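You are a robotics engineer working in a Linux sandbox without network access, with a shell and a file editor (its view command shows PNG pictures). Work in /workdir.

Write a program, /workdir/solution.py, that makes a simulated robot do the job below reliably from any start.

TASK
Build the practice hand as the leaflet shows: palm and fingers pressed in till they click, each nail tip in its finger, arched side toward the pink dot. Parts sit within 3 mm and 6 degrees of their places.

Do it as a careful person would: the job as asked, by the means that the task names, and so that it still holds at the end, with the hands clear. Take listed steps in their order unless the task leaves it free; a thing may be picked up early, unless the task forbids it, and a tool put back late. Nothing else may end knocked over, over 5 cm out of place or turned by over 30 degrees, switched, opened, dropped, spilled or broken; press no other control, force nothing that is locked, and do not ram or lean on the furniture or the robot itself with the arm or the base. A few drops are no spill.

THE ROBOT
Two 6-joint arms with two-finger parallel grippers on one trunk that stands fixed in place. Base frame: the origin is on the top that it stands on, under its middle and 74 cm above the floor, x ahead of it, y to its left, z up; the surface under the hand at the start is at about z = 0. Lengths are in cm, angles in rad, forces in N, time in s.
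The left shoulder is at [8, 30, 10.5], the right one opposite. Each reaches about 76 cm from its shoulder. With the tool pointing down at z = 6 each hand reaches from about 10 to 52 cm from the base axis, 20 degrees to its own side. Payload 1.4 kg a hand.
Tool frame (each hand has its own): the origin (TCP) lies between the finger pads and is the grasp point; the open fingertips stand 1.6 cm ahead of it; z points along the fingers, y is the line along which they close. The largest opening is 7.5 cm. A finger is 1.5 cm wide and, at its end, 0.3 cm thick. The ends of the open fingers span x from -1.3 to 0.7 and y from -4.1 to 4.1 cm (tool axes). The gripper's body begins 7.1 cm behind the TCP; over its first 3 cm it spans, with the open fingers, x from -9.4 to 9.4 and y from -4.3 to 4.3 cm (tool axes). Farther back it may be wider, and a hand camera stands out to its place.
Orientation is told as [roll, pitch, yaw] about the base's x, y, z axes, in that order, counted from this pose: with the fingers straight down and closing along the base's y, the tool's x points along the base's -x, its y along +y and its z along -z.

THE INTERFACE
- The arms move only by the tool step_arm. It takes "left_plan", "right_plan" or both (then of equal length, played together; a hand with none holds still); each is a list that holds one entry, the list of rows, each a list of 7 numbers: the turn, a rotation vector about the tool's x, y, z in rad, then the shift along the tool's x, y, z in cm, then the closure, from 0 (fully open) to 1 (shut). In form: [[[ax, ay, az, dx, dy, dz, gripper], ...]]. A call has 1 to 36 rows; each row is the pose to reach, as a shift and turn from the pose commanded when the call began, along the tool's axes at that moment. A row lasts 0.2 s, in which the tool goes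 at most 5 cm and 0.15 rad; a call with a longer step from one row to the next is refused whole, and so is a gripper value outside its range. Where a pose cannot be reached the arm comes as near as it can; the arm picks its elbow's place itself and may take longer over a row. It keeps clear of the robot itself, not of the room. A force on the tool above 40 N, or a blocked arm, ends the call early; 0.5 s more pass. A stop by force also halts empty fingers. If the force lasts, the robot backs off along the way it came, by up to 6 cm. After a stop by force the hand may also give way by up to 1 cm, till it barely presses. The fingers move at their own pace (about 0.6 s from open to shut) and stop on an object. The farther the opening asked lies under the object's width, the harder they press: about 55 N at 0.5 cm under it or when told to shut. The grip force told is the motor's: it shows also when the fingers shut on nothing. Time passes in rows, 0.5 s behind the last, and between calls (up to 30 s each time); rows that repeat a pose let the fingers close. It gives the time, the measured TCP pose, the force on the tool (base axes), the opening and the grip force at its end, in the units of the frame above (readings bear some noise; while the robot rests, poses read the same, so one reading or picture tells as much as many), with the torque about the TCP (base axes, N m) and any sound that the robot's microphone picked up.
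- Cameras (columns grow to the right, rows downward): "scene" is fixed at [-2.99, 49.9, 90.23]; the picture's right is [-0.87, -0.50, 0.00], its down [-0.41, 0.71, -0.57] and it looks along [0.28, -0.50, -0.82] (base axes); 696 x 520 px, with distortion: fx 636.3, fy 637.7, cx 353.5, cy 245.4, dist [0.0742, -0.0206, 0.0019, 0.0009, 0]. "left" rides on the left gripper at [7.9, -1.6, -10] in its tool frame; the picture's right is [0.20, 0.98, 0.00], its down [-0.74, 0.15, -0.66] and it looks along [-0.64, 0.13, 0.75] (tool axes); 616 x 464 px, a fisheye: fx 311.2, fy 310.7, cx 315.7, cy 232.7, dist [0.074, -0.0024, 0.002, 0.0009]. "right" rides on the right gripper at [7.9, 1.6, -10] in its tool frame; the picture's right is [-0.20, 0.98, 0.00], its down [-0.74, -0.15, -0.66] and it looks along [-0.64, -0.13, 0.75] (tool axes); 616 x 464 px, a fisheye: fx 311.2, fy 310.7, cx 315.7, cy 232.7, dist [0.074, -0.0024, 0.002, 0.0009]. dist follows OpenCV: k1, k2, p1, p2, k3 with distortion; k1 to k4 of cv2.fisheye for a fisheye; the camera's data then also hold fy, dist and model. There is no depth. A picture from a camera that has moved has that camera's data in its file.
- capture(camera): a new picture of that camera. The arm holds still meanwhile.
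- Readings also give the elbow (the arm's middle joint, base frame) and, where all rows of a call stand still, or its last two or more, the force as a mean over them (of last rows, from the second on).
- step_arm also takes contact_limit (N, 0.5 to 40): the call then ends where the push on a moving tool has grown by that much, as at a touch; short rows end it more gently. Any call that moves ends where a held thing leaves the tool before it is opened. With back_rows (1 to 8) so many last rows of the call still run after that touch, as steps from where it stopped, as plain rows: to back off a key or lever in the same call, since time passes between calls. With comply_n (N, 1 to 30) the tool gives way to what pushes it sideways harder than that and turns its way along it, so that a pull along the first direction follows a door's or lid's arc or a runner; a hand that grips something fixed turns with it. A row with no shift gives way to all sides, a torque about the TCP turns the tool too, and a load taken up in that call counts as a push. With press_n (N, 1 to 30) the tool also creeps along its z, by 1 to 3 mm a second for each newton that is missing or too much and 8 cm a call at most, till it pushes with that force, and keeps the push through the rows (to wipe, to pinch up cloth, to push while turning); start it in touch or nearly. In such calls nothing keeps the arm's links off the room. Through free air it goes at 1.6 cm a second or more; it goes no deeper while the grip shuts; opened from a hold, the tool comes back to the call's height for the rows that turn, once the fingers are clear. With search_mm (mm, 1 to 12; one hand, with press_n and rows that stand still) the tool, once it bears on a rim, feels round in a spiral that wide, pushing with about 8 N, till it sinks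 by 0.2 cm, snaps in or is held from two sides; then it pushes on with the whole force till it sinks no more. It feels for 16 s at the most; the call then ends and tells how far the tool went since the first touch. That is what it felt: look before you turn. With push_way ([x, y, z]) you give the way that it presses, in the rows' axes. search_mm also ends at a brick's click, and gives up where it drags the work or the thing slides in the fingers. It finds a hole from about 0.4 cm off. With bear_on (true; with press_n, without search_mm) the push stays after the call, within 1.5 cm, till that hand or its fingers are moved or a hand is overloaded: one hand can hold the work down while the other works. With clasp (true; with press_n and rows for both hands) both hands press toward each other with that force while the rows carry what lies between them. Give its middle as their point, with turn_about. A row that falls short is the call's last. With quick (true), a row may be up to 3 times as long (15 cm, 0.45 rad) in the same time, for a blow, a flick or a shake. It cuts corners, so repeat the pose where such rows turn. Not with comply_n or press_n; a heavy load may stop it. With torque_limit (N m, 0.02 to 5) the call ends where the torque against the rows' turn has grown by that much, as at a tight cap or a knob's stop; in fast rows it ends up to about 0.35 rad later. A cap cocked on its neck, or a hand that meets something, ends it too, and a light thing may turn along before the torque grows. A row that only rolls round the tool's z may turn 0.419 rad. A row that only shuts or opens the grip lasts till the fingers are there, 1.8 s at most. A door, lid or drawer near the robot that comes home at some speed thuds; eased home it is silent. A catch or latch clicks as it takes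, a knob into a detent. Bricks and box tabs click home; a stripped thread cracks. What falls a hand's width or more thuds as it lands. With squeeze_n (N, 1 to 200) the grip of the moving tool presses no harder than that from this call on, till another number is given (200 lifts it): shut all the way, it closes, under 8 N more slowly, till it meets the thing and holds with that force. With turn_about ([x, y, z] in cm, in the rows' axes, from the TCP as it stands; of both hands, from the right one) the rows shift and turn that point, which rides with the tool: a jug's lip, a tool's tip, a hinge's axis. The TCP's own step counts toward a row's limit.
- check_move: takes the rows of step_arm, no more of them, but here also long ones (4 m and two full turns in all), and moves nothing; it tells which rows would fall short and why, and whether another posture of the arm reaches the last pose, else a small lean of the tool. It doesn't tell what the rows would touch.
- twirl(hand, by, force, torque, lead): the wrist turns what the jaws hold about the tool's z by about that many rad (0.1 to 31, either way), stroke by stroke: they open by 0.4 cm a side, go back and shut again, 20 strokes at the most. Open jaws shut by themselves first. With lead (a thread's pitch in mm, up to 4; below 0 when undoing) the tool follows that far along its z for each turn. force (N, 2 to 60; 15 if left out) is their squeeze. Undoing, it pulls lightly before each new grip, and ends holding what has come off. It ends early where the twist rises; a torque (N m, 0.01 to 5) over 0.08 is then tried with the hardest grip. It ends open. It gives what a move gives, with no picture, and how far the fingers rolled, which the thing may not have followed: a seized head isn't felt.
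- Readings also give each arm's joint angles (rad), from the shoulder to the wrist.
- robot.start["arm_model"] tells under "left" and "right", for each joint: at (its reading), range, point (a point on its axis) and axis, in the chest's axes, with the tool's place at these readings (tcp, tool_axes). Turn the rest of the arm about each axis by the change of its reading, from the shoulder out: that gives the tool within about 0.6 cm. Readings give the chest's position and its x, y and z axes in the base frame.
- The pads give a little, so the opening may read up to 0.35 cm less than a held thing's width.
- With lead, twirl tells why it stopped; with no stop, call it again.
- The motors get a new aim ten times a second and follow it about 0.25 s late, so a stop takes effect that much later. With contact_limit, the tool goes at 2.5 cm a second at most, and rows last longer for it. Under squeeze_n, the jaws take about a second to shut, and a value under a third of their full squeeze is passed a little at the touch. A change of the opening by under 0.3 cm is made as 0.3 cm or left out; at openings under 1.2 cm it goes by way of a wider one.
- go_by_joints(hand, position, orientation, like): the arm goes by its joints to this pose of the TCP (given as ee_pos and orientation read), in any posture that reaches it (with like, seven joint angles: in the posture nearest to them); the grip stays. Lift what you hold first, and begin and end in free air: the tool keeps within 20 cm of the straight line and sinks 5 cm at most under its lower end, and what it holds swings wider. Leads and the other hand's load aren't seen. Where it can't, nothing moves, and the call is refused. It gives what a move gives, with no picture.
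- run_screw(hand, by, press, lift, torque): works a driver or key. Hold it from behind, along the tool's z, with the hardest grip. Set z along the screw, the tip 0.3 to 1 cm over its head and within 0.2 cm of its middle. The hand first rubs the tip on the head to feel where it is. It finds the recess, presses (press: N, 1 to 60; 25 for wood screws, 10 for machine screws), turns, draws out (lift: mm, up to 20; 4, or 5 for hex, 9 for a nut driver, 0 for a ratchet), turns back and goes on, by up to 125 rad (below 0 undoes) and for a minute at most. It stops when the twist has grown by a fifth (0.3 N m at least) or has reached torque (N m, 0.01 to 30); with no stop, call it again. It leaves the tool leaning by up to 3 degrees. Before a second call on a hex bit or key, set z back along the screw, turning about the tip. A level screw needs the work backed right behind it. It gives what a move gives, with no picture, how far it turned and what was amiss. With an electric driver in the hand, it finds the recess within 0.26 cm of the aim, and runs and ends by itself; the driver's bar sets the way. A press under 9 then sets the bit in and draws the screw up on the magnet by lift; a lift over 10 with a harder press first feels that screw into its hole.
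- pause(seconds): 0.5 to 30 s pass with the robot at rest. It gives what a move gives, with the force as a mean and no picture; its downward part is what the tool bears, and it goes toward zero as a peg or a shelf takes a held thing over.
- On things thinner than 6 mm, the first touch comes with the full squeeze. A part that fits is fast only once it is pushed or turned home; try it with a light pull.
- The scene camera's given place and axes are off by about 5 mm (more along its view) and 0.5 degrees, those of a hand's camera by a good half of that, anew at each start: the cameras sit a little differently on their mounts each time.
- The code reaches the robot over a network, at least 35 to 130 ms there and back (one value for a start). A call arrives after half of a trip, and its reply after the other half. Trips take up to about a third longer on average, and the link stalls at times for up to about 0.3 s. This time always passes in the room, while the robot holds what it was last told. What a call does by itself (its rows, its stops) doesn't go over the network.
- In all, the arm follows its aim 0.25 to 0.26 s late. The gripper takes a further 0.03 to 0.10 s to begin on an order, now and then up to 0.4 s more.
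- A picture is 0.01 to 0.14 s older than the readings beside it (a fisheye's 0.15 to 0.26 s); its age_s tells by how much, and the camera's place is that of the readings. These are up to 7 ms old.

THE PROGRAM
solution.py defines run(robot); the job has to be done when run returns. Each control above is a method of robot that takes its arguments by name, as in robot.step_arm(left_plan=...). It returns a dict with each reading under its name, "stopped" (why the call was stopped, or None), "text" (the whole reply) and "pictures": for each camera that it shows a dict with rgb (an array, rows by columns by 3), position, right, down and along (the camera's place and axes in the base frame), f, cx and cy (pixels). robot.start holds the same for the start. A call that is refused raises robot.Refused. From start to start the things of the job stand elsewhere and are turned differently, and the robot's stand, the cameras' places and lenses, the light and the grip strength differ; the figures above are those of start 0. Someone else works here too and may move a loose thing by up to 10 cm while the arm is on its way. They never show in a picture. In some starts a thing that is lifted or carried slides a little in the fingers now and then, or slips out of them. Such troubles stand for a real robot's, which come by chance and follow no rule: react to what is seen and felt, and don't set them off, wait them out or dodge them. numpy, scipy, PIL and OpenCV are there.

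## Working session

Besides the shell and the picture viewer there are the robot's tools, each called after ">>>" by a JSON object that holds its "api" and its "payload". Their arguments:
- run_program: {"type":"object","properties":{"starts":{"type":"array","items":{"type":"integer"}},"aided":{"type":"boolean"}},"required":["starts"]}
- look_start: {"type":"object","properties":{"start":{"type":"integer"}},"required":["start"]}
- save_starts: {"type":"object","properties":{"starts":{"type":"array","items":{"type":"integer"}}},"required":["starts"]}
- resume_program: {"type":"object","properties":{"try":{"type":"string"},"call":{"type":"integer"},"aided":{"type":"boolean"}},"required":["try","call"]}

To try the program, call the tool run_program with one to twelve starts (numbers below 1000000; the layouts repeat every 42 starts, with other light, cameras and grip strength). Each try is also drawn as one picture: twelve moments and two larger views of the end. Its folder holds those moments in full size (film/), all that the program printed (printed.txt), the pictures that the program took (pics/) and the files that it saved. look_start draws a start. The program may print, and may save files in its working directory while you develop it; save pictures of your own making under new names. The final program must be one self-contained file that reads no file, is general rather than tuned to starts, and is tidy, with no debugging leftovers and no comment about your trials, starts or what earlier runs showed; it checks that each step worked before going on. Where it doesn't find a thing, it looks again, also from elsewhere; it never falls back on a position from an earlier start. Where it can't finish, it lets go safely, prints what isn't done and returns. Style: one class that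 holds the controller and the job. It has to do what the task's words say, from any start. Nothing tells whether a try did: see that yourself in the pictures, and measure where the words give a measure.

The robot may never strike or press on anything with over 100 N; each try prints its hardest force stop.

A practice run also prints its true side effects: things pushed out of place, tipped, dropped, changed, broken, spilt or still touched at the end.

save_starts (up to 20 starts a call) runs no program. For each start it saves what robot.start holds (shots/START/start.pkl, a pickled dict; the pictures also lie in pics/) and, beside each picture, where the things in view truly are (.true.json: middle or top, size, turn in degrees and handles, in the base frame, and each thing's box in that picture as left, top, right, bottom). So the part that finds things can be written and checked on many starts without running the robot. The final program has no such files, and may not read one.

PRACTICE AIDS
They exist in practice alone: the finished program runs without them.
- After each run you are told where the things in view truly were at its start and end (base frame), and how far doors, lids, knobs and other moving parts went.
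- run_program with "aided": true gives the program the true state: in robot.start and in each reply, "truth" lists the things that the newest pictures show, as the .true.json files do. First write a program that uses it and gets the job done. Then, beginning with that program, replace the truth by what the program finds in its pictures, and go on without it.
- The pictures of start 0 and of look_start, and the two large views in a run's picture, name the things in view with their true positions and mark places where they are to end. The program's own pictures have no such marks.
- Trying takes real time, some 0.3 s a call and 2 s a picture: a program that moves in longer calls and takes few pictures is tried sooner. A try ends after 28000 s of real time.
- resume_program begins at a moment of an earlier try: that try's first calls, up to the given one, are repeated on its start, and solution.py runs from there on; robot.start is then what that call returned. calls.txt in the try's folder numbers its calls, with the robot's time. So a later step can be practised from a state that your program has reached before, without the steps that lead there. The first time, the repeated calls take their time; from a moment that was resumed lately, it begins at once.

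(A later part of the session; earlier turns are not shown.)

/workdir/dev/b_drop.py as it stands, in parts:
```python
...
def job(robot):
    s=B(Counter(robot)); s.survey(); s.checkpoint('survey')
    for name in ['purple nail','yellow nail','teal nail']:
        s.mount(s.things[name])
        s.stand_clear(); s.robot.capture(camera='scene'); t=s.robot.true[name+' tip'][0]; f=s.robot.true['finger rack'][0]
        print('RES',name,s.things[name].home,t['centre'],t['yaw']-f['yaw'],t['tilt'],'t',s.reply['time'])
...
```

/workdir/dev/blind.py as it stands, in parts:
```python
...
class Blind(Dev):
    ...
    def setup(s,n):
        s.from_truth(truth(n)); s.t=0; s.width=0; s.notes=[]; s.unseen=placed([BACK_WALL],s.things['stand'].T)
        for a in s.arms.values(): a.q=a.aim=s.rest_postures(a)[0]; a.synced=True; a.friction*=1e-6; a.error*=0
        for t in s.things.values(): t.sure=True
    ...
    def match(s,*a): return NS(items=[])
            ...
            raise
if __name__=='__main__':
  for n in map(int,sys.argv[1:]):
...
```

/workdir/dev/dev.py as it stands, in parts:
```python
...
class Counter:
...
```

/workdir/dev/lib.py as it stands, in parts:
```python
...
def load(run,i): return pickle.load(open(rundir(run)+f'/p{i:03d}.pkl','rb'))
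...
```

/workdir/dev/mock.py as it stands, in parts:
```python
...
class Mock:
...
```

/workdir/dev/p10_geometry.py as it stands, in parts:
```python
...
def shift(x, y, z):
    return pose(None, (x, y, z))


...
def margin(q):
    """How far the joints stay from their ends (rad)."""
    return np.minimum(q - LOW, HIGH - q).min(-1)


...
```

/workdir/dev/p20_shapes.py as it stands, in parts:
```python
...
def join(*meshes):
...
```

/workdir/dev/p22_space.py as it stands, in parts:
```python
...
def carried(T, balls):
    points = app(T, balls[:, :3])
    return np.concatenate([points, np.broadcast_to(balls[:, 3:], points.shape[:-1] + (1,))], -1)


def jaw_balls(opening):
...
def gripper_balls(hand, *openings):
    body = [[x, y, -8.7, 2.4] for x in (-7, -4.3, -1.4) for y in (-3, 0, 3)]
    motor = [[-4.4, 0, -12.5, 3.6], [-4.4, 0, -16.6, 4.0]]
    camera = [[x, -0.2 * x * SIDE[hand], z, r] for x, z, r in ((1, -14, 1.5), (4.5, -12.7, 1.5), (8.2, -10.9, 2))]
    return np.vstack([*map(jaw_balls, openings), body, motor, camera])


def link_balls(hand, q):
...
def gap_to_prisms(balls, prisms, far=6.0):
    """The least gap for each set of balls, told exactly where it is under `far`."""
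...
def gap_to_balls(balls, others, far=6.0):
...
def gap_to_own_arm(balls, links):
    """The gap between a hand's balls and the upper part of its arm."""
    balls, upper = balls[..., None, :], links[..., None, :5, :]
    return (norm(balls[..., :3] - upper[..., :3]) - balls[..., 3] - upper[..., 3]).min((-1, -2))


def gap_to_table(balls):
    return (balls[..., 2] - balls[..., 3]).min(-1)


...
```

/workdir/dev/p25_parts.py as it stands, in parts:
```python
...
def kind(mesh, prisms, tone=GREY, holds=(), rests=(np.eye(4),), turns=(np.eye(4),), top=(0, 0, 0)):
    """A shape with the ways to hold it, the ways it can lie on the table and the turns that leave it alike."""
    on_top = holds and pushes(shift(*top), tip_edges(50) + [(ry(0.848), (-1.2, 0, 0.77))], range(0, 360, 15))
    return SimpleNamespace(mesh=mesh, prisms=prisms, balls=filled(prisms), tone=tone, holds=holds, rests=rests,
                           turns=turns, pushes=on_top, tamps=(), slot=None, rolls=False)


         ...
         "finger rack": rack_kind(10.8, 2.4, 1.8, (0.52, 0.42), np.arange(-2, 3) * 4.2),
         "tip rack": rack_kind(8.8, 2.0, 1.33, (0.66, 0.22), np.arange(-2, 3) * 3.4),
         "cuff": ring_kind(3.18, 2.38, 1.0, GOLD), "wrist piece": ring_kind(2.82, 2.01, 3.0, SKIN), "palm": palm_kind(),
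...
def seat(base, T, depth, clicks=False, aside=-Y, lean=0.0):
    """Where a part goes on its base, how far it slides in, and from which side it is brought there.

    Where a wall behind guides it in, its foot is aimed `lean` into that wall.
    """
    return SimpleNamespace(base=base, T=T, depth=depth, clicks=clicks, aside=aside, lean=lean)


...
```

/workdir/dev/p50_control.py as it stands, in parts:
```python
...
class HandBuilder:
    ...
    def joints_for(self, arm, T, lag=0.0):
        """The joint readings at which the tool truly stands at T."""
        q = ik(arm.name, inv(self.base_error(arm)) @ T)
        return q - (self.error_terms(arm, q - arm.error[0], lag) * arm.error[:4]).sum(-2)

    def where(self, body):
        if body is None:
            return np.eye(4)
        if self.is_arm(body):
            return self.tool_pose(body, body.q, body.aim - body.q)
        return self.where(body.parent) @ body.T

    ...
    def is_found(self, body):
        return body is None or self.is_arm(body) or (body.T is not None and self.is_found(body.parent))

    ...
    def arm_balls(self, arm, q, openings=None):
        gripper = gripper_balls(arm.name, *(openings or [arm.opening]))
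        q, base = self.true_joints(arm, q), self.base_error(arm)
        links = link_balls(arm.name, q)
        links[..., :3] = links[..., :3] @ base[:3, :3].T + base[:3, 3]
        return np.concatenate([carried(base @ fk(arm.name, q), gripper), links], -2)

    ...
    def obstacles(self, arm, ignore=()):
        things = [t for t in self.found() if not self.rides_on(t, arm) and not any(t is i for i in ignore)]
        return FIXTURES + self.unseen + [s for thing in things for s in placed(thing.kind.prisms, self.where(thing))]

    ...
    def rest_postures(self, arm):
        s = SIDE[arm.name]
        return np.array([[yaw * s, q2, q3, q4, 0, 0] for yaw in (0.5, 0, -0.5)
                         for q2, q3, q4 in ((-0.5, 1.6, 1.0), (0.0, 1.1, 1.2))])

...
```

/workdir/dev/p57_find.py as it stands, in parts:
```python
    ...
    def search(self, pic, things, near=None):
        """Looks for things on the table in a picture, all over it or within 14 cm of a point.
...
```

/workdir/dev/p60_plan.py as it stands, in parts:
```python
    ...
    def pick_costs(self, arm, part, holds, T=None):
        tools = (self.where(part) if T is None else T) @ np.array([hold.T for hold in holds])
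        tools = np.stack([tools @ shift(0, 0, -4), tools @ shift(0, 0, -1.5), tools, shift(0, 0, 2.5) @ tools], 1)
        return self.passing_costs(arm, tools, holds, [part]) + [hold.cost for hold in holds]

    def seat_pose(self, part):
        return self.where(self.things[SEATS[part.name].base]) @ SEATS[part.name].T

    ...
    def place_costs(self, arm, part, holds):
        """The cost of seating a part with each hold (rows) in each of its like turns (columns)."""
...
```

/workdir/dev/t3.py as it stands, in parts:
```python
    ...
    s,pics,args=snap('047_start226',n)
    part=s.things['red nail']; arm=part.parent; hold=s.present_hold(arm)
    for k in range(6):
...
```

```bash
cd /workdir/dev; cat p60_plan.py; sed -n '/^ROBOT_BODY/,/^def /p;/^KEEP_OUT/,/^$/p' p22_space.py | head -30
```

```text
    # ------------------------------------------------------------ choosing grips

    @staticmethod
    def pushing(arm, q, point, force):
        """How far the aims have to lie beyond the joints for the tool to bear on a point with a force (N)."""
        _, points, axes = chain(arm.name, q)
        return (np.cross(axes, point[..., None, :] - points) * force).sum(-1) / 100 / STIFFNESS

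    def compliance(self, arm, q, point):
        """How far the aim has to run ahead for each newton of downward push (cm)."""
        return 100 * (self.pushing(arm, q, point, Z) ** 2 * STIFFNESS).sum(-1)

    def passing_costs(self, arm, tools, holds, ignore, care=0.1):
        """For each hold: how awkward its row of tool poses is for an arm; infinite if one can't be reached."""
        q = self.joints_for(arm, tools)
        slack, costs = margin(q).min(-1), np.full(len(q), np.inf)
        spans, other = np.array([(hold.opening, hold.width) for hold in holds]), self.other(arm)
        parked = self.arm_balls(other, self.rest_postures(other)[0])[-LINK_BALLS:] + [0, 0, 0, 1.0]
        for span in np.unique(spans[slack > 0.04], axis=0):
            k = np.flatnonzero((slack > 0.04) & (spans == span).all(1))
            gaps = self.room(arm, q[k], ignore, list(set(span)), parked).min(-1)
            costs[k] = np.where(gaps > 0.02, 0.04 / np.maximum(leeway(q[k]).min(-1), 0.016) + care / (abs(gaps) + 0.06), np.inf)
        for T in [T for shunner, T in self.shunned if shunner is arm]:
            apart = inv(T) @ tools
            costs += 1.5 * np.exp(-norm(apart[..., :3, 3]) ** 2 / 25 - 5 * (3 - np.trace(apart[..., :3, :3], 0, -2, -1))).max(-1)
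        return costs

    def pick_costs(self, arm, part, holds, T=None):
        tools = (self.where(part) if T is None else T) @ np.array([hold.T for hold in holds])
        tools = np.stack([tools @ shift(0, 0, -4), tools @ shift(0, 0, -1.5), tools, shift(0, 0, 2.5) @ tools], 1)
        return self.passing_costs(arm, tools, holds, [part]) + [hold.cost for hold in holds]

    def seat_pose(self, part):
        return self.where(self.things[SEATS[part.name].base]) @ SEATS[part.name].T

    def free_side(self, part):
        """The side from which a part is brought to its seat: the front, if a neighbour stands on its own side."""
        place = SEATS[part.name]
        neighbours = [t for t in self.found() if t.parent is self.things[place.base] and t is not part]
        return -Y if any(0 < (t.T - place.T)[:3, 3] @ place.aside < 3 for t in neighbours) else place.aside

    def place_costs(self, arm, part, holds):
        """The cost of seating a part with each hold (rows) in each of its like turns (columns)."""
        place, seat, aside, costs = SEATS[part.name], self.seat_pose(part), self.free_side(part), []
        for turned in part.kind.turns:
            held = turned @ np.array([hold.T for hold in holds])
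            way = [1.5 * aside + 2.3 * Z, 0.6 * aside + 1.2 * Z, -0.3 * Y, (0.3 - 2.5 * place.lean) * Y]
            tools = seat @ np.stack([held, held @ shift(0, 0, -1.5), held @ shift(0, 0, -3.5)]
                                    + [shift(*point + place.depth * Z) @ held for point in way], 1)
            cost = self.passing_costs(arm, tools, holds, [part], 0.25) + 0.8 * np.arccos(np.clip(-held[:, 2, 2], -1, 1)) ** 2
            if place.clicks:
                q = self.joints_for(arm, tools[:, 0])
                cost += self.press_costs(arm, q, seat[:3, 3])
            costs.append(cost)
        return np.transpose(costs)

    def press_costs(self, arm, q, point):
        return (6 * np.maximum(-margin(q + self.pushing(arm, q, point, -30 * Z)), 0)
                + 4 * np.maximum(self.compliance(arm, q, point) - 0.45, 0))

    def push_costs(self, arm, part, pushes):
        tools, face = self.where(part) @ np.array([push.T for push in pushes]), self.where(part) @ pushes[0].face
        costs = 2 * self.press_costs(arm, self.joints_for(arm, tools), face[:3, 3]) if SEATS[part.name].clicks else 0
        tools = np.stack([tools @ shift(0, 0, -4), shift(*1.3 * face[:3, 2]) @ tools, shift(*-HOVER * face[:3, 2]) @ tools], 1)
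        return costs + self.passing_costs(arm, tools, pushes, [part], 0.25) + [push.cost for push in pushes]

    def resting_place(self, arm, part, hold, slant):
        """A pose on the table, clear of other things, in which a held part can be let go and is best taken again.

        With `slant`, the part may stand aslant by about that much, to tip over from there.
        """
        count = 2000
        rests = np.array([rest @ turned for rest in part.kind.rests for turned in part.kind.turns])
        rests = rests[self.rng.integers(len(rests), size=count)] @ pose(rz(self.rng.uniform(-np.pi, np.pi, count) * part.kind.rolls))
        slants = self.rng.normal(0, slant, (count, 3)) * [1, 1, 0]
        places = pose(rz(self.rng.uniform(-np.pi, np.pi, count)) @ rexp(slants), self.rng.uniform([18, -35, 0], [48, 35, 0], (count, 3)))
        places = places @ rests
        places[:, 2, 3] -= app(places, part.kind.mesh.corners)[..., 2].min(1)
        clear = gap_to_prisms(carried(places, part.kind.balls), self.obstacles(arm, [part]), 8.0)
        tools = places @ hold.T
        tools = np.stack([shift(0, 0, 4) @ tools, tools, tools @ shift(0, 0, -4)], 1)
        costs = self.passing_costs(arm, tools, [hold] * count, [part]) + np.where(clear > 2 + 3 * slant, -0.2 * clear, np.inf)
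        best = places[self.shortlist(costs + 0.03 * norm(places[:, :3, 3] - OPEN_TABLE) + 3 * norm(slants), 6)]
        return min(best, key=lambda T: 0 if slant else self.choose_pick(part, T).cost, default=None)

    def choose_pick(self, part, T=None):
        """The arm and the hold to take a part with, if any; it is handed over where no hold does for both ends."""
        holds, choices = part.kind.holds, []
        picks = {hand: self.pick_costs(arm, part, holds, T) for hand, arm in self.arms.items()}
        for hand, arm in self.arms.items():
            k = np.flatnonzero(np.isfinite(picks[hand]))
            if len(k):
                costs = picks[hand][k] + np.minimum(self.place_costs(arm, part, [holds[i] for i in k]).min(1), 100)
                choices.append((costs.min(), arm, holds[k[costs.argmin()]]))
        if choices and min(choice[0] for choice in choices) > HANDOVER_COST + 1.5:
            for hand, arm in self.arms.items():
                passing = self.plan_handover(arm, part, holds, picks[hand])
                if passing:
                    choices.append((passing.cost, arm, passing.given))
        cost, arm, hold = min(choices, key=lambda choice: choice[0], default=(np.inf, None, None))
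        return SimpleNamespace(cost=cost, arm=arm, hold=hold)

    def shortlist(self, costs, count):
        order = np.argsort(costs + self.rng.uniform(0, 1, len(costs)))[:count]
        return order[np.isfinite(costs[order])]

    def pair_costs(self, arm, holds, others):
        """How tight it gets for each hold of an arm (rows) beside each hold of the other arm (columns)."""
        a, b = (np.array([carried(hold.T, gripper_balls(hand, hold.opening, hold.width)) for hold in some])
                for hand, some in ((arm.name, holds), (OTHER[arm.name], others)))
        for balls in (a, b):
            balls[:, -BODY_BALLS:, 3] += 0.5
        gaps = np.array([(cdist(balls[:, :3], b[..., :3].reshape(-1, 3)) - balls[:, 3:]).min(0) for balls in a])
        gaps = (gaps.reshape(len(a), len(b), -1) - b[..., 3]).min(-1)
        return np.where(gaps > 0.45, HANDOVER_COST + 0.5 / np.maximum(gaps - 0.25, 0.2), np.inf)

    def plan_handover(self, giver, part, holds, costs):
        """Two holds that leave each other room, and a place in the air where both arms reach them.

        The taker's hold serves for seating the part, or for passing it to and fro till a hold does.
        """
        taker, takes = self.other(giver), part.kind.holds
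        own = np.array([hold.cost for hold in takes])
        onward, back = (self.place_costs(arm, part, takes).min(1) + own for arm in (taker, giver))
        gives, spare = self.shortlist(costs, 45), self.rng.permutation(len(takes))[:140]
        taken, returned = (np.union1d(self.shortlist(seating, 45), spare) for seating in (onward, back))
        if not len(gives):
            return None
        firsts = costs[gives, None] + self.pair_costs(giver, [holds[i] for i in gives], [takes[j] for j in taken])
        links = self.pair_costs(taker, [takes[j] for j in taken], [takes[k] for k in returned])
        for _ in range(25):
            ahead = onward[taken]
            for _ in range(2):
                via = links + np.minimum(back[returned], own[returned] + (links.T + ahead).min(1))
                ahead = np.minimum(onward[taken], own[taken] + via.min(1))
            i, j = np.unravel_index((firsts + ahead).argmin(), firsts.shape)
            cost, given, take, k = firsts[i, j] + ahead[j], holds[gives[i]], takes[taken[j]], via[j].argmin()
            if not np.isfinite(cost):
                break
            place = self.meeting_place(giver, part, given, take)
            if place is None:
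                firsts[i, j] = np.inf
            elif ahead[j] < onward[taken[j]] and self.meeting_place(taker, part, take, takes[returned[k]]) is None:
                links[j, k] = np.inf
            else:
                return SimpleNamespace(cost=cost, given=given, taken=take, place=place)
            firsts[:, j] += 0.3
        return None

    def meeting_place(self, giver, part, given, taken):
        taker, back = self.other(giver), np.array([np.eye(4), shift(0, 0, -5)])

        def reach(places):
            give, take = (self.joints_for(arm, places[:, None] @ hold.T @ back) for arm, hold in ((giver, given), (taker, taken)))
            return give, take, np.minimum(margin(give), margin(take)).min(1)

        low, high = np.array([[20, -15, 14], [42, 18, 36]])
        places = pose(Rotation.random(3000, self.rng).as_matrix(), self.rng.uniform(low, high, (3000, 3)))
        places = places[np.argsort(-reach(places)[2])[:50]]
        near = places[:, None] @ nudge(self.rng.normal(0, [3, 3, 3, 0.2, 0.2, 0.2], (1500, 6))).reshape(50, 30, 4, 4)
        near[..., :3, 3] = np.clip(near[..., :3, 3], low, high)
        places = np.vstack([places, near[np.arange(50), reach(near.reshape(-1, 4, 4))[2].reshape(50, 30).argmax(1)]])
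        give, take, slack = reach(places)
        k = np.flatnonzero(slack > 0.12)
        if not len(k):
            return None
        a, b = self.arm_balls(giver, give[k, 0])[:, JAW_BALLS:, None], self.arm_balls(taker, take[k, 0])[:, None, -LINK_BALLS:]
        c, d = self.arm_balls(taker, take[k, 0])[:, JAW_BALLS:, None], self.arm_balls(giver, give[k, 0])[:, None, -LINK_BALLS:]
        gaps = np.min([(norm(a[..., :3] - b[..., :3]) - a[..., 3] - b[..., 3]).min((1, 2)),
                       (norm(c[..., :3] - d[..., :3]) - c[..., 3] - d[..., 3]).min((1, 2)),
                       self.room(giver, give[k], [part], None, NOBODY).min(1),
                       self.room(taker, take[k], [part], None, NOBODY).min(1),
                       gap_to_prisms(np.c_[places[k, :3, 3], np.full(len(k), 8.0)][:, None], self.obstacles(giver, [part]))], 0)
        merit = np.where(gaps > 2.5, np.minimum(slack[k], 0.4) - 0.01 * places[k, 2, 3], -np.inf)
        return places[k[merit.argmax()]] if np.isfinite(merit.max()) else None

    def shoves(self, part, count=500):
        """Pushes along the table that keep a part clear of other things: where they touch, their strokes, its poses."""
        T = self.where(part)
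        skin = app(T, cloud(part.kind.mesh, part.kind.tone)[::3]) * [1, 1, 0]
        middle, size = skin.mean(0), 0.7 * norm(skin.std(0))
        heading, aside, length = self.rng.uniform([-np.pi, 0.1, 2.5], [np.pi, 0.9, 9], (count, 3)).T
        along, across = np.moveaxis(skin @ rz(heading), -1, 0)[:2]
        line = across.min(1) + aside * np.ptp(across, axis=1)
        touches = skin[(along + 100 * (abs(across - line[:, None]) > 0.3)).argmin(1)]
        strokes = rz(heading)[:, :, 0] * length[:, None]
        places, yaws, poses = np.tile(middle, (count, 1)), np.zeros(count), []
        for _ in range(8):
            lever, step = (rz(yaws) @ (touches - middle)[..., None])[..., 0], strokes / 8
            slide = (size ** 2 * step + lever * (lever * step).sum(1)[:, None]) / (size ** 2 + norm(lever)[:, None] ** 2)
            places, yaws = places + slide, yaws + np.cross(lever, slide)[:, 2] / size ** 2
            poses.append(pose(rz(yaws), places) @ shift(*-middle) @ T)
        poses = np.stack(poses, 1)
        solids = self.obstacles(self.arms["left"], [part])
        gaps = gap_to_prisms(carried(poses, part.kind.balls), solids)
        least = min(gap_to_prisms(carried(T, part.kind.balls), solids) - 0.1, 1.2)
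        merit = np.minimum(gaps[:, -1], 4) - 0.1 * norm(places - OPEN_TABLE) + self.rng.uniform(0, 3, count)
        k = np.argsort(-merit)
        k = k[(gaps[k].min(1) > least) & (abs(yaws[k]) < 1.3)]
        return touches[k], strokes[k], poses[k]

    def plan_shove(self, part):
        """A push with shut jaws that should leave a part where it can be taken, or nearer to that."""
        T, plans = self.where(part), []
        height = min(0.4 * app(T, part.kind.mesh.corners)[:, 2].max(), 0.6)
        for touch, stroke, poses in zip(*self.shoves(part)):
            lean = np.c_[self.rng.uniform(-height, height, (150, 2)), np.zeros(150)]
            R = rexp(lean) @ rz(self.rng.uniform(-np.pi, np.pi, 150)) @ DOWN
            tools = pose(R, touch + height * Z - R @ [0.05, 0, 1.46])
            tools = tools[gap_to_prisms(carried(shift(*-unit(stroke)) @ tools, gripper_balls("left", 0)),
                                        placed(part.kind.prisms, T)) > 0.1]
            starts, ends = shift(*-1.8 * unit(stroke)) @ tools, shift(*stroke) @ tools
            rows = np.stack([starts @ shift(0, 0, -4), starts, (starts + ends) / 2, ends, shift(0, 0, 4) @ ends], 1)
            holds = [SimpleNamespace(T=inv(T) @ start, opening=0.0, width=0.0, flat=height < 0.25) for start in starts]
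            costs = {hand: self.passing_costs(arm, rows, holds, [part]) for hand, arm in self.arms.items()}
            hand = min(costs, key=lambda hand: costs[hand].min(initial=np.inf))
            if np.isfinite(costs[hand]).any():
                picks = [min(self.pick_costs(arm, part, part.kind.holds, after).min() for arm in self.arms.values())
                         for after in poses[[4, 7]]]
                cost = costs[hand].min() + np.minimum(picks, 8).sum() + 0.3 * norm(poses[-1, :3, 3] - OPEN_TABLE)
                plans.append(SimpleNamespace(cost=cost, arm=self.arms[hand],
                                             hold=holds[costs[hand].argmin()], stroke=stroke + 1.8 * unit(stroke), after=poses[-1]))
            if len(plans) == 20:
                break
        return min(plans, key=lambda plan: plan.cost, default=None)
ROBOT_BODY = [prism((5.3, 5.3, 4.5), (0, 0, 4.5), 5.3), prism((2.8, 2.8, 50), (-15, 0, 53), 2.8, ry(-0.31)),
              *[prism((4.2, 10.5, 0.9), (6, y, 0.9)) for y in (-30, 30)],
              *[prism((4.5, 4.5, 4), (6, y, 4), 4) for y in (-30, 30)]]
KEEP_OUT = [*ROBOT_BODY[:2], *[prism((4.2, 11.2, 3.15), (6, y, 3.15)) for y in (-30, 30)]]
KEEP_OUT = [*ROBOT_BODY[:2], *[prism((4.2, 11.2, 3.15), (6, y, 3.15)) for y in (-30, 30)]]
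FIXTURES = [*KEEP_OUT, prism((100, 10, 100), (40, -63, 50)), prism((10, 100, 100), (88, 0, 50))]  # and the work's bounds
FIXTURES = [*KEEP_OUT, prism((100, 10, 100), (40, -63, 50)), prism((10, 100, 100), (88, 0, 50))]  # and the work's bounds
# Where things and walls may stand; the arms keep out of there till they have seen better.
# Where things and walls may stand; the arms keep out of there till they have seen better.
LOW_THINGS, LEAFLET_ZONE = prism((30, 60, 5), (46, 0, 5)), prism((20, 60, 15), (66, 0, 6), 0, ry(0.47))
LOW_THINGS, LEAFLET_ZONE = prism((30, 60, 5), (46, 0, 5)), prism((20, 60, 15), (66, 0, 6), 0, ry(0.47))
CORNER_WALLS = [prism((10, 100, 100), rz(yaw) @ [74, 0, 50], 0, rz(yaw)) for yaw in (-np.pi / 4, np.pi / 4)]
CORNER_WALLS = [prism((10, 100, 100), rz(yaw) @ [74, 0, 50], 0, rz(yaw)) for yaw in (-np.pi / 4, np.pi / 4)]
BACK_WALL = prism((100, 10, 100), (0, 52, 50))  # as seen from the stand
BACK_WALL = prism((100, 10, 100), (0, 52, 50))  # as seen from the stand
OPEN_TABLE = np.array([33.0, 0, 0])
OPEN_TABLE = np.array([33.0, 0, 0])
NOBODY = np.zeros((0, 4))
NOBODY = np.zeros((0, 4))
JAW_BALLS, BODY_BALLS, LINK_BALLS = len(jaw_balls(0)), len(gripper_balls("left")), len(link_balls("left", LOW))
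JAW_BALLS, BODY_BALLS, LINK_BALLS = len(jaw_balls(0)), len(gripper_balls("left")), len(link_balls("left", LOW))



def between(a, b, step=0.05):
```

```bash
cd /workdir/dev; cat > nails.py <<'E'
from blind import *
def scene(n):
    s=Blind(Mock(n)); s.setup(n)
    for step in STEPS[:-1]:
        for name in step: s.put(s.things[name],s.things[SEATS[name].base],SEATS[name].T,IN_SEAT)
    return s
if __name__=='__main__':
  for n in map(int,sys.argv[1:]):
    s=scene(n); out=[]
    if not s.is_found(s.things['tip rack']): print(n,'?'); continue
    for name in STEPS[-1]:
        p=s.things[name]; H=p.kind.holds; face=np.array([h.width<0.5 for h in H])
        pk={h:s.pick_costs(a,p,H) for h,a in s.arms.items()}; pl={h:s.place_costs(a,p,H).min(1) for h,a in s.arms.items()}
        f=min((pk[h]+pl[h])[face].min() for h in pk); e=min((pk[h]+pl[h])[~face].min() for h in pk)
        fp=min(pk[h][face].min() for h in pk); fl=min((pl[h]+[x.cost for x in H])[face].min() for h in pk)
        out.append('%s %.0f/%.0f(%.0f+%.0f)'%(name[:2],f,e,fp,fl)); s.put(p,s.things[SEATS[name].base],SEATS[name].T,IN_SEAT)
    print(n,np.round(s.things['stand'].T[:2,3]),np.round(s.things['tip rack'].T[:2,3]),' '.join(out),flush=True)
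E
(python nails.py $(seq 0 20) > /tmp/b1.txt 2>&1 &) ; python nails.py $(seq 21 41) > /tmp/b2.txt 2>&1; sleep 8; cat /tmp/b1.txt /tmp/b2.txt
```

```text
0 [36. 10.] [ 18. -11.] re 2/4(0+2) pu 2/5(0+1) ye 2/inf(0+1) te 1/5(0+1) bl 1/6(0+1)
1 [36.  5.] [ 30. -18.] re 1/5(0+1) pu 2/inf(0+1) ye 1/4(0+1) te 1/5(0+1) bl 1/6(0+1)
2 [31.  0.] [ 23. -23.] re 1/inf(0+1) pu inf/inf(0+1) ye 1/5(0+1) te 1/inf(0+1) bl 1/inf(0+1)
3 [31.  5.] [ 28. -22.] re 1/4(0+1) pu 1/inf(0+1) ye 1/4(0+1) te 1/5(0+1) bl 1/6(0+1)
4 [36.  5.] [ 29. -22.] re 1/inf(0+1) pu inf/inf(0+1) ye 1/4(0+1) te 1/5(0+1) bl 1/6(0+1)
5 [29.  1.] [ 43. -23.] re 2/4(0+1) pu inf/4(0+1) ye 1/4(0+1) te inf/5(0+2) bl inf/6(0+2)
6 [36.  5.] [ 26. -21.] re 1/inf(0+1) pu 3/inf(0+1) ye 1/5(0+1) te 1/inf(0+1) bl 2/inf(0+1)
7 [36. 15.] [28. -5.] re inf/4(0+inf) pu 2/4(0+2) ye inf/4(0+2) te 2/5(0+1) bl 1/6(0+1)
8 [36. -5.] [ 24. -22.] re 1/inf(0+1) pu 1/inf(0+1) ye 1/inf(0+1) te 2/7(0+1) bl 5/inf(0+1)
9 [26.  0.] [ 20. -17.] re 1/4(0+1) pu 1/inf(0+1) ye 1/5(0+1) te 1/6(0+1) bl 1/inf(0+1)
10 [ 36. -10.] [ 33. -31.] re 2/4(0+1) pu inf/4(0+1) ye inf/4(0+1) te 6/5(0+2) bl inf/6(0+3)
11 [ 31. -10.] [ 25. -30.] re 1/inf(0+1) pu inf/inf(0+1) ye 2/inf(0+1) te 6/inf(0+2) bl inf/inf(0+2)
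12 [36.  5.] [ 19. -11.] re 1/inf(0+1) pu 2/inf(0+1) ye 1/5(0+1) te 1/inf(0+1) bl 1/inf(0+1)
13 [36. 25.] [34. -3.] re inf/4(0+inf) pu inf/4(0+inf) ye inf/4(0+2) te inf/5(0+2) bl inf/6(0+2)
14 [26. 10.] [ 14. -16.] re 2/inf(0+2) pu inf/inf(0+1) ye 1/inf(0+1) te 1/inf(0+1) bl 1/inf(0+1)
15 [36. 15.] [31. -7.] re inf/4(0+inf) pu 2/4(0+2) ye inf/4(0+2) te 2/5(0+1) bl 1/6(0+1)
16 [36. 15.] [23.  2.] re inf/4(0+inf) pu 2/4(0+2) ye inf/4(0+2) te 2/6(0+1) bl 1/6(0+1)
17 [36. -5.] [ 17. -18.] re 1/4(0+1) pu 1/inf(0+1) ye 1/4(0+1) te 2/6(0+1) bl 2/inf(0+1)
18 [36. -5.] [ 30. -23.] re 1/4(0+1) pu inf/inf(0+1) ye 2/4(0+1) te 2/5(0+1) bl 2/6(0+1)
19 [36.  5.] [ 27. -17.] re 1/4(0+1) pu 2/inf(0+1) ye 1/4(0+1) te 1/5(0+1) bl 1/6(0+1)
20 [26.  0.] [ 26. -30.] re 1/inf(0+1) pu inf/inf(0+1) ye 1/inf(0+1) te 1/inf(0+1) bl 2/inf(0+1)
21 [36. -5.] [ 24. -23.] re 1/4(0+1) pu inf/inf(0+1) ye 1/4(0+1) te 2/7(0+1) bl 2/inf(0+1)
22 [31.  0.] [ 21. -18.] re 1/4(0+1) pu 1/inf(0+1) ye 1/5(0+1) te inf/5(0+1) bl inf/6(0+1)
23 [36. 15.] [22. -3.] re inf/4(0+inf) pu inf/inf(0+2) ye inf/4(0+2) te 2/5(0+1) bl inf/6(0+1)
24 [36. -5.] [ 22. -29.] re 1/inf(0+1) pu inf/inf(0+1) ye 1/inf(0+1) te 6/inf(0+1) bl inf/inf(0+1)
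25 [36.  5.] [18. -9.] re 1/4(0+1) pu 1/5(0+1) ye 1/inf(0+1) te 1/inf(0+1) bl 1/6(0+1)
26 [36.  5.] [ 20. -14.] re 1/4(0+1) pu 2/5(0+1) ye 1/inf(0+1) te inf/6(0+1) bl inf/6(0+1)
27 [31. 10.] [ 24. -15.] re 2/4(0+2) pu 2/inf(0+1) ye 1/4(0+1) te 1/5(0+1) bl 1/inf(0+1)
28 [36. -5.] [ 18. -19.] re 1/inf(0+1) pu 1/inf(0+1) ye 2/inf(0+1) te 2/inf(0+1) bl 5/inf(0+1)
29 [36.  5.] [ 25. -15.] re 1/4(0+1) pu 2/4(0+1) ye 1/4(0+1) te 1/5(0+1) bl inf/6(0+1)
30 [36.  0.] [ 30. -20.] re 1/4(0+1) pu 2/5(0+1) ye 1/5(0+1) te 1/5(0+1) bl 1/6(0+1)
31 [36.  5.] [ 28. -16.] re 1/4(0+1) pu 1/inf(0+1) ye 1/4(0+1) te 1/5(0+1) bl 1/6(0+1)
32 [31. -5.] [ 26. -26.] re 1/inf(0+1) pu inf/inf(0+1) ye 1/inf(0+1) te 2/inf(0+1) bl 5/inf(0+1)
33 [36.  5.] [ 30. -19.] re 1/5(0+1) pu 3/inf(0+1) ye 1/5(0+1) te 1/inf(0+1) bl 2/6(0+1)
34 [36. 15.] [25. -8.] re inf/4(0+inf) pu 2/4(0+2) ye inf/4(0+2) te 2/5(0+1) bl 1/6(0+1)
35 [36.  0.] [ 28. -21.] re 1/4(0+1) pu inf/inf(0+1) ye 1/5(0+1) te 1/6(0+1) bl 2/6(0+1)
36 [31.  5.] [ 22. -19.] re 1/inf(0+1) pu 2/inf(0+1) ye 1/inf(0+1) te 1/inf(0+1) bl inf/inf(0+1)
37 [36.  5.] [ 27. -14.] re 1/4(0+1) pu 2/inf(0+1) ye 1/4(0+1) te 1/5(0+1) bl 1/6(0+1)
38 [26.  0.] [ 14. -16.] re 1/4(0+1) pu inf/inf(inf+1) ye 1/5(0+1) te 2/6(0+1) bl 3/inf(0+1)
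39 [36.  5.] [ 24. -18.] re 1/4(0+1) pu 2/inf(0+1) ye 1/4(0+1) te 1/5(0+1) bl 1/inf(0+1)
40 [36. -5.] [ 22. -16.] re 1/4(0+1) pu 1/5(0+1) ye 2/4(0+1) te 2/5(0+1) bl inf/6(0+1)
41 [36.  0.] [ 29. -23.] re 1/inf(0+1) pu inf/inf(0+1) ye 1/inf(0+1) te 2/6(0+1) bl inf/6(0+1)
```

```bash
cd /workdir/dev; cat > n38.py <<'E'
from nails import *
def parts_of_room(s,arm,q,part,op,partner):
    other=s.other(arm)
    jaws,body,links=np.split(s.arm_balls(arm,q,op),[-LINK_BALLS-BODY_BALLS,-LINK_BALLS],-2)
    balls=np.concatenate([jaws,np.concatenate([body,links[...,4:,:]],-2)+[0,0,0,.7]],-2)
    beside=link_balls(other.name,other.q)[:2]; beside[:2,3]+=1.8
    read=carried(fk(arm.name,q),np.vstack([jaw_balls(max(op))[::5],gripper_balls(arm.name)]))
    return np.array([gap_to_table(balls),gap_to_prisms(balls,s.obstacles(arm,[part]),3.),gap_to_balls(balls,partner,3.),gap_to_own_arm(np.concatenate([jaws[...,::5,:],body],-2),links),gap_to_own_arm(read,link_balls(arm.name,q)),gap_to_prisms(read,KEEP_OUT,3.),gap_to_balls(read,beside,3.)]).min(-1)
s=scene(38); p=s.things['purple nail']; s.put(s.things['red nail'],s.things['thumb'],SEATS['red nail'].T,IN_SEAT)
print(s.where(p)[:3,3],LOW,HIGH)
for h,arm in s.arms.items():
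    o=s.other(arm); parked=s.arm_balls(o,s.rest_postures(o)[0])[-LINK_BALLS:]+[0,0,0,1.]
    for H in p.kind.holds:
        if H.width>0.5 or H.point[2]<2: continue
        t=s.where(p)@H.T; q=s.joints_for(arm,np.array([t@shift(0,0,-4),t@shift(0,0,-1.5),t,shift(0,0,2.5)@t]))
        m=margin(q).min()
        if m>-0.1:
            g=parts_of_room(s,arm,q,p,[H.opening,H.width],parked)
            if g.min()>-1.2: print(h,np.round(t[:3,2],2),np.round(t[:3,0],1),'m%.2f'%m,np.round(g,1),np.round(q[2],2))
print('place red')
for n in (34,13):
  s=scene(n); p=s.things['red nail']; seat=s.seat_pose(p)
  for h,arm in s.arms.items():
    o=s.other(arm); parked=s.arm_balls(o,s.rest_postures(o)[0])[-LINK_BALLS:]+[0,0,0,1.]
    for H in p.kind.holds:
        if H.width>0.5 or H.point[2]<2: continue
        t=seat@H.T; q=s.joints_for(arm,np.array([t@shift(0,0,-3.5),t,shift(-1.5,0,3.2)@t]))
        m=margin(q)
        if m.min()>-0.3:
            g=parts_of_room(s,arm,q,p,[H.opening,H.width],parked)
            if g.min()>-.5: print(n,h,np.round(t[:3,2],2),np.round(t[:3,0],1),np.round(m,2),np.round(g.min(),1),np.round(q[2],2))
E
python n38.py
```

```text
[ 12.889 -23.263   0.42 ] [-2.5  -1.53  0.55 -1.53 -1.53 -2.05] [2.5  2.05 3.05 1.53 1.53 2.05]
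left [-0.08 -0.76 -0.64] [ 0.1  0.6 -0.8] m1.11 [ 2.4 -1.   2.  23.8 23.8  0.8  1.3] [-1.39  0.51  1.72  0.06 -0.22  0.19]
left [-0.07 -0.7  -0.71] [ 0.1  0.7 -0.7] m0.99 [ 2.9  0.   1.1 23.9 23.9  0.8  0.6] [-1.39  0.55  1.6   0.23 -0.2   0.2 ]
left [-0.07 -0.64 -0.77] [ 0.1  0.8 -0.6] m0.84 [ 2.9  0.8  0.2 23.9 23.9  0.8 -0.2] [-1.4   0.61  1.46  0.39 -0.17  0.21]
left [-0.06 -0.57 -0.82] [ 0.1  0.8 -0.6] m0.68 [ 2.9  0.8 -0.8 23.2 23.2  0.8 -1. ] [-1.41  0.68  1.31  0.56 -0.15  0.22]
right [ 0.02  0.17 -0.98] [-0.1 -1.  -0.2] m0.22 [ 2.9  0.7  3.  -1.2 -1.2  1.2  3. ] [ 0.85 -0.73  2.59  1.13  0.1  -0.6 ]
right [-0.04 -0.42 -0.91] [-0.1 -0.9  0.4] m0.14 [ 2.9  0.1  3.  -1.  -1.   0.8  3. ] [ 1.15 -0.04  2.37  1.23 -0.13 -0.29]
right [-0.05 -0.5  -0.87] [-0.1 -0.9  0.5] m0.11 [ 2.9 -0.1  3.  -0.5 -0.5  0.9  3. ] [ 1.17  0.05  2.34  1.26 -0.15 -0.26]
right [-0.06 -0.57 -0.82] [-0.1 -0.8  0.6] m0.09 [ 2.9 -0.1  3.  -0.  -0.   1.1  3. ] [ 1.18  0.14  2.3   1.29 -0.16 -0.23]
right [-0.07 -0.64 -0.77] [-0.1 -0.8  0.6] m0.06 [ 2.9 -0.4  3.   0.1  0.1  1.2  3. ] [ 1.19  0.24  2.27  1.32 -0.17 -0.21]
place red
34 left [ 0.   -0.87 -0.5 ] [-0.   0.5 -0.9] [-0.27 -0.06 -0.19] 0.4 [ 0.18  0.14  1.58  1.72 -1.02  1.91]
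34 left [ 0.   -0.82 -0.57] [-0.   0.6 -0.8] [-0.21 -0.01 -0.14] 0.4 [ 0.14  0.11  1.56  1.67 -0.95  1.81]
34 left [ 0.   -0.77 -0.64] [-0.   0.6 -0.8] [-0.16  0.03 -0.09] 0.4 [ 0.09  0.09  1.54  1.62 -0.87  1.71]
34 left [ 0.   -0.71 -0.71] [-0.   0.7 -0.7] [-0.12  0.06 -0.07] 0.4 [ 0.05  0.07  1.52  1.6  -0.78  1.64]
34 left [ 0.   -0.64 -0.77] [-0.   0.8 -0.6] [-0.1   0.08 -0.05] 0.4 [-0.    0.07  1.5   1.58 -0.7   1.57]
34 left [ 0.   -0.57 -0.82] [-0.   0.8 -0.6] [-0.08  0.09 -0.04] 0.4 [-0.05  0.06  1.47  1.57 -0.61  1.51]
34 left [ 0.   -0.5  -0.87] [-0.   0.9 -0.5] [-0.07  0.09 -0.03] 0.4 [-0.11  0.07  1.45  1.56 -0.52  1.45]
34 left [ 0.   -0.42 -0.91] [-0.   0.9 -0.4] [-0.07  0.09 -0.03] 0.4 [-0.16  0.07  1.43  1.56 -0.43  1.39]
34 left [ 0.   -0.34 -0.94] [-0.   0.9 -0.3] [-0.07  0.08 -0.04] 0.4 [-0.21  0.09  1.41  1.57 -0.34  1.34]
34 left [ 0.   -0.26 -0.97] [-0.   1.  -0.3] [-0.08  0.07 -0.05] -0.1 [-0.27  0.1   1.39  1.58 -0.25  1.3 ]
34 left [ 0.   -0.17 -0.98] [-0.   1.  -0.2] [-0.09  0.06 -0.07] -0.5 [-0.32  0.13  1.37  1.6  -0.17  1.25]
34 left [-0.    0.34 -0.94] [ 0.  -0.9 -0.3] [-0.28 -0.12 -0.25] 0.4 [-0.33  0.18  1.3   1.78  0.33 -1.92]
34 left [-0.    0.26 -0.97] [ 0.  -1.  -0.3] [-0.23 -0.07 -0.2 ] 0.4 [-0.28  0.15  1.33  1.73  0.25 -1.86]
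34 left [-0.    0.17 -0.98] [ 0.  -1.  -0.2] [-0.18 -0.03 -0.16] 0.4 [-0.23  0.12  1.37  1.69  0.17 -1.8 ]
34 left [-0.    0.09 -1.  ] [ 0.  -1.  -0.1] [-0.14  0.   -0.12] 0.4 [-0.18  0.1   1.4   1.65  0.09 -1.75]
34 left [ 0.  0. -1.] [ 0. -1.  0.] [-0.11  0.04 -0.09] 0.4 [-0.12  0.08  1.44  1.62  0.   -1.69]
34 left [ 0.   -0.17 -0.98] [ 0.  -1.   0.2] [-0.07  0.08 -0.05] 0.4 [-0.02  0.07  1.5   1.58 -0.17 -1.59]
34 left [ 0.   -0.26 -0.97] [ 0.  -1.   0.3] [-0.05  0.09 -0.03] 0.4 [ 0.03  0.06  1.53  1.56 -0.26 -1.54]
34 left [ 0.   -0.34 -0.94] [ 0.  -0.9  0.3] [-0.04  0.11 -0.02] 0.4 [ 0.08  0.07  1.56  1.55 -0.35 -1.49]
34 left [ 0.   -0.42 -0.91] [ 0.  -0.9  0.4] [-0.04  0.11 -0.01] 0.4 [ 0.12  0.07  1.58  1.54 -0.43 -1.43]
34 left [ 0.   -0.5  -0.87] [ 0.  -0.9  0.5] [-0.04  0.12 -0.01] 0.4 [ 0.17  0.08  1.61  1.54 -0.52 -1.38]
34 left [ 0.   -0.57 -0.82] [ 0.  -0.8  0.6] [-0.04  0.12 -0.01] 0.4 [ 0.2   0.1   1.64  1.54 -0.6  -1.33]
34 left [ 0.   -0.64 -0.77] [ 0.  -0.8  0.6] [-0.05  0.11 -0.01] 0.3 [ 0.23  0.12  1.67  1.54 -0.68 -1.27]
34 left [ 0.   -0.71 -0.71] [ 0.  -0.7  0.7] [-0.07  0.1  -0.02] 0.3 [ 0.26  0.15  1.7   1.55 -0.75 -1.21]
34 left [ 0.   -0.77 -0.64] [ 0.  -0.6  0.8] [-0.09  0.08 -0.04] 0.4 [ 0.29  0.18  1.72  1.57 -0.82 -1.14]
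34 left [ 0.   -0.82 -0.57] [ 0.  -0.6  0.8] [-0.13  0.05 -0.08] 0.6 [ 0.31  0.21  1.73  1.61 -0.9  -1.06]
13 left [ 0.   -0.5  -0.87] [-0.   0.9 -0.5] [-0.27 -0.11 -0.24] 0.4 [ 0.24  0.15  1.36  1.77 -0.51  1.85]
13 left [ 0.   -0.42 -0.91] [-0.   0.9 -0.4] [-0.23 -0.07 -0.2 ] 0.4 [ 0.19  0.13  1.37  1.73 -0.43  1.78]
13 left [ 0.   -0.34 -0.94] [-0.   0.9 -0.3] [-0.2  -0.04 -0.17] 0.4 [ 0.14  0.11  1.38  1.7  -0.35  1.72]
13 left [ 0.   -0.26 -0.97] [-0.   1.  -0.3] [-0.17 -0.01 -0.14] -0.1 [ 0.08  0.09  1.4   1.67 -0.26  1.66]
13 left [ 0.   -0.17 -0.98] [-0.   1.  -0.2] [-0.14  0.01 -0.12] -0.5 [ 0.03  0.09  1.41  1.65 -0.17  1.6 ]
13 left [-0.    0.57 -0.82] [ 0.  -0.8 -0.6] [-0.22 -0.05 -0.18] -0.3 [-0.15  0.11  1.42  1.71  0.6  -1.75]
13 left [-0.    0.5  -0.87] [ 0.  -0.9 -0.5] [-0.19 -0.02 -0.15] 0.0 [-0.1   0.1   1.42  1.68  0.52 -1.68]
13 left [-0.    0.42 -0.91] [ 0.  -0.9 -0.4] [-0.16 -0.   -0.13] 0.4 [-0.04  0.09  1.41  1.66  0.44 -1.62]
13 left [-0.    0.34 -0.94] [ 0.  -0.9 -0.3] [-0.14  0.01 -0.11] 0.4 [ 0.01  0.08  1.41  1.64  0.35 -1.56]
13 left [-0.    0.26 -0.97] [ 0.  -1.  -0.3] [-0.13  0.03 -0.1 ] 0.4 [ 0.07  0.08  1.41  1.63  0.26 -1.5 ]
13 left [-0.    0.17 -0.98] [ 0.  -1.  -0.2] [-0.12  0.03 -0.09] 0.4 [ 0.12  0.09  1.41  1.62  0.17 -1.45]
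13 left [-0.    0.09 -1.  ] [ 0.  -1.  -0.1] [-0.11  0.04 -0.09] 0.4 [ 0.18  0.09  1.41  1.62  0.09 -1.39]
13 left [ 0.  0. -1.] [ 0. -1.  0.] [-0.11  0.03 -0.09] 0.4 [ 0.23  0.11  1.41  1.62  0.   -1.34]
13 left [ 0.   -0.17 -0.98] [ 0.  -1.   0.2] [-0.14  0.01 -0.12] 0.4 [ 0.33  0.14  1.41  1.65 -0.17 -1.24]
13 left [ 0.   -0.26 -0.97] [ 0.  -1.   0.3] [-0.16 -0.   -0.13] 0.4 [ 0.37  0.17  1.41  1.66 -0.24 -1.19]
13 left [ 0.   -0.34 -0.94] [ 0.  -0.9  0.3] [-0.18 -0.02 -0.15] 0.4 [ 0.41  0.19  1.41  1.68 -0.32 -1.14]
13 left [ 0.   -0.42 -0.91] [ 0.  -0.9  0.4] [-0.2  -0.05 -0.17] 0.4 [ 0.45  0.22  1.41  1.7  -0.39 -1.08]
13 left [ 0.   -0.5  -0.87] [ 0.  -0.9  0.5] [-0.23 -0.07 -0.2 ] 0.4 [ 0.48  0.26  1.42  1.73 -0.46 -1.03]
13 left [ 0.   -0.57 -0.82] [ 0.  -0.8  0.6] [-0.26 -0.1  -0.22] 0.4 [ 0.51  0.29  1.43  1.75 -0.52 -0.97]
13 left [ 0.   -0.64 -0.77] [ 0.  -0.8  0.6] [-0.29 -0.13 -0.26] 0.3 [ 0.54  0.33  1.43  1.79 -0.59 -0.91]
```

```bash
cd /workdir/dev; cat > es.py <<'E'
import glob,re,sys,collections
R=collections.defaultdict(list)
for f in sorted(glob.glob('/workdir/runs/0[45]*_start*/log.txt')):
    L=open(f).read().splitlines()
    if not any('checkpoint survey' in l for l in L) : continue
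    run=f.split('/')[-2]; 
    if int(run[:3])<int(sys.argv[1]): continue
    w=None; ins=False; n=0; name=''
    for l in L:
        m=re.search(r'grasp width \S+ (\S+)',l)
        if m: w=float(m[1]); ins=False; n=0
        m=re.match(r'pick (\w+ \w+)',l)
        if m: name=m[1]
        if 'nail' not in name or w not in (1.0,.32): continue
        if l.strip().startswith('peck'): n+=1
        if l.strip().startswith('released') and n: R[w].append(('ok',n,run,name)); n=0; w=None
        elif re.match(r'\w+ nail: ',l) and ('slipped' in l or 'go into' in l or 'slide' in l): R[w].append((l.split('nail ')[-1][:12],n,run,name)); n=0
for w,r in R.items():
    print(w,collections.Counter(x[0] for x in r),collections.Counter(x[1] for x in r if x[0]=='ok'))
    print('  ',[x for x in r if x[0]!='ok'])
E
python es.py 40
```

```text
1.0 Counter({'ok': 44, 'slipped out ': 17}) Counter({2: 31, 26: 6, 18: 4, 3: 2, 19: 1})
   [('slipped out ', 0, '040_start164', 'purple nail'), ('slipped out ', 6, '047_start226', 'red nail'), ('slipped out ', 2, '048_start210', 'yellow nail'), ('slipped out ', 19, '048_start211', 'purple nail'), ('slipped out ', 8, '048_start213', 'purple nail'), ('slipped out ', 7, '048_start219', 'teal nail'), ('slipped out ', 24, '048_start222', 'yellow nail'), ('slipped out ', 0, '049_start232', 'teal nail'), ('slipped out ', 14, '049_start232', 'blue nail'), ('slipped out ', 15, '049_start233', 'red nail'), ('slipped out ', 3, '049_start233', 'red nail'), ('slipped out ', 11, '049_start235', 'red nail'), ('slipped out ', 19, '049_start237', 'red nail'), ('slipped out ', 18, '049_start239', 'red nail'), ('slipped out ', 0, '049_start239', 'yellow nail'), ('slipped out ', 5, '050_start244', 'red nail'), ('slipped out ', 0, '050_start244', 'red nail')]
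0.32 Counter({'ok': 226, "doesn't go i": 9}) Counter({2: 182, 18: 28, 26: 7, 3: 4, 28: 2, 6: 1, 7: 1, 19: 1})
   [("doesn't go i", 3, '044_start180', 'yellow nail'), ("doesn't go i", 10, '045_start143', 'blue nail'), ("doesn't go i", 6, '048_start222', 'purple nail'), ("doesn't go i", 10, '048_start225', 'yellow nail'), ("doesn't go i", 17, '049_start233', 'purple nail'), ("doesn't go i", 14, '049_start233', 'blue nail'), ("doesn't go i", 16, '049_start238', 'teal nail'), ("doesn't go i", 26, '049_start238', 'blue nail'), ("doesn't go i", 14, '049_start240', 'teal nail')]
```

```bash
cd /workdir/dev; grep -n "def margin" -A4 p10_geometry.py; grep -n "def leeway" -A5 p10_geometry.py; grep -n "^LOW" p10_geometry.py; python - <<'E'
import pickle,glob
s=pickle.load(open(glob.glob('/workdir/shots/0/start.pkl')[0],'rb')); m=s['arm_model']['left']
print([j['range'] for j in (m['joints'] if isinstance(m,dict) and 'joints' in m else m)])
E
```

```text
171:def margin(q):
172-    """How far the joints stay from their ends (rad)."""
173-    return np.minimum(q - LOW, HIGH - q).min(-1)
174-
175-
176:def leeway(q):
177-    """About how far the tool may be turned before a joint meets its end; a wrist bent far aside has little."""
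178-    ends = np.minimum(q - LOW, HIGH - q)
179-    ends[..., [3, 5]] *= np.cos(q[..., 4:5])
180-    return ends.min(-1)
181-
115:LOW = np.array([-2.5, -1.53, 0.55, -1.53, -1.53, -2.05])Traceback (most recent call last):
  File "<stdin>", line 3, in <module>
TypeError: string indices must be integers, not 'str'
```

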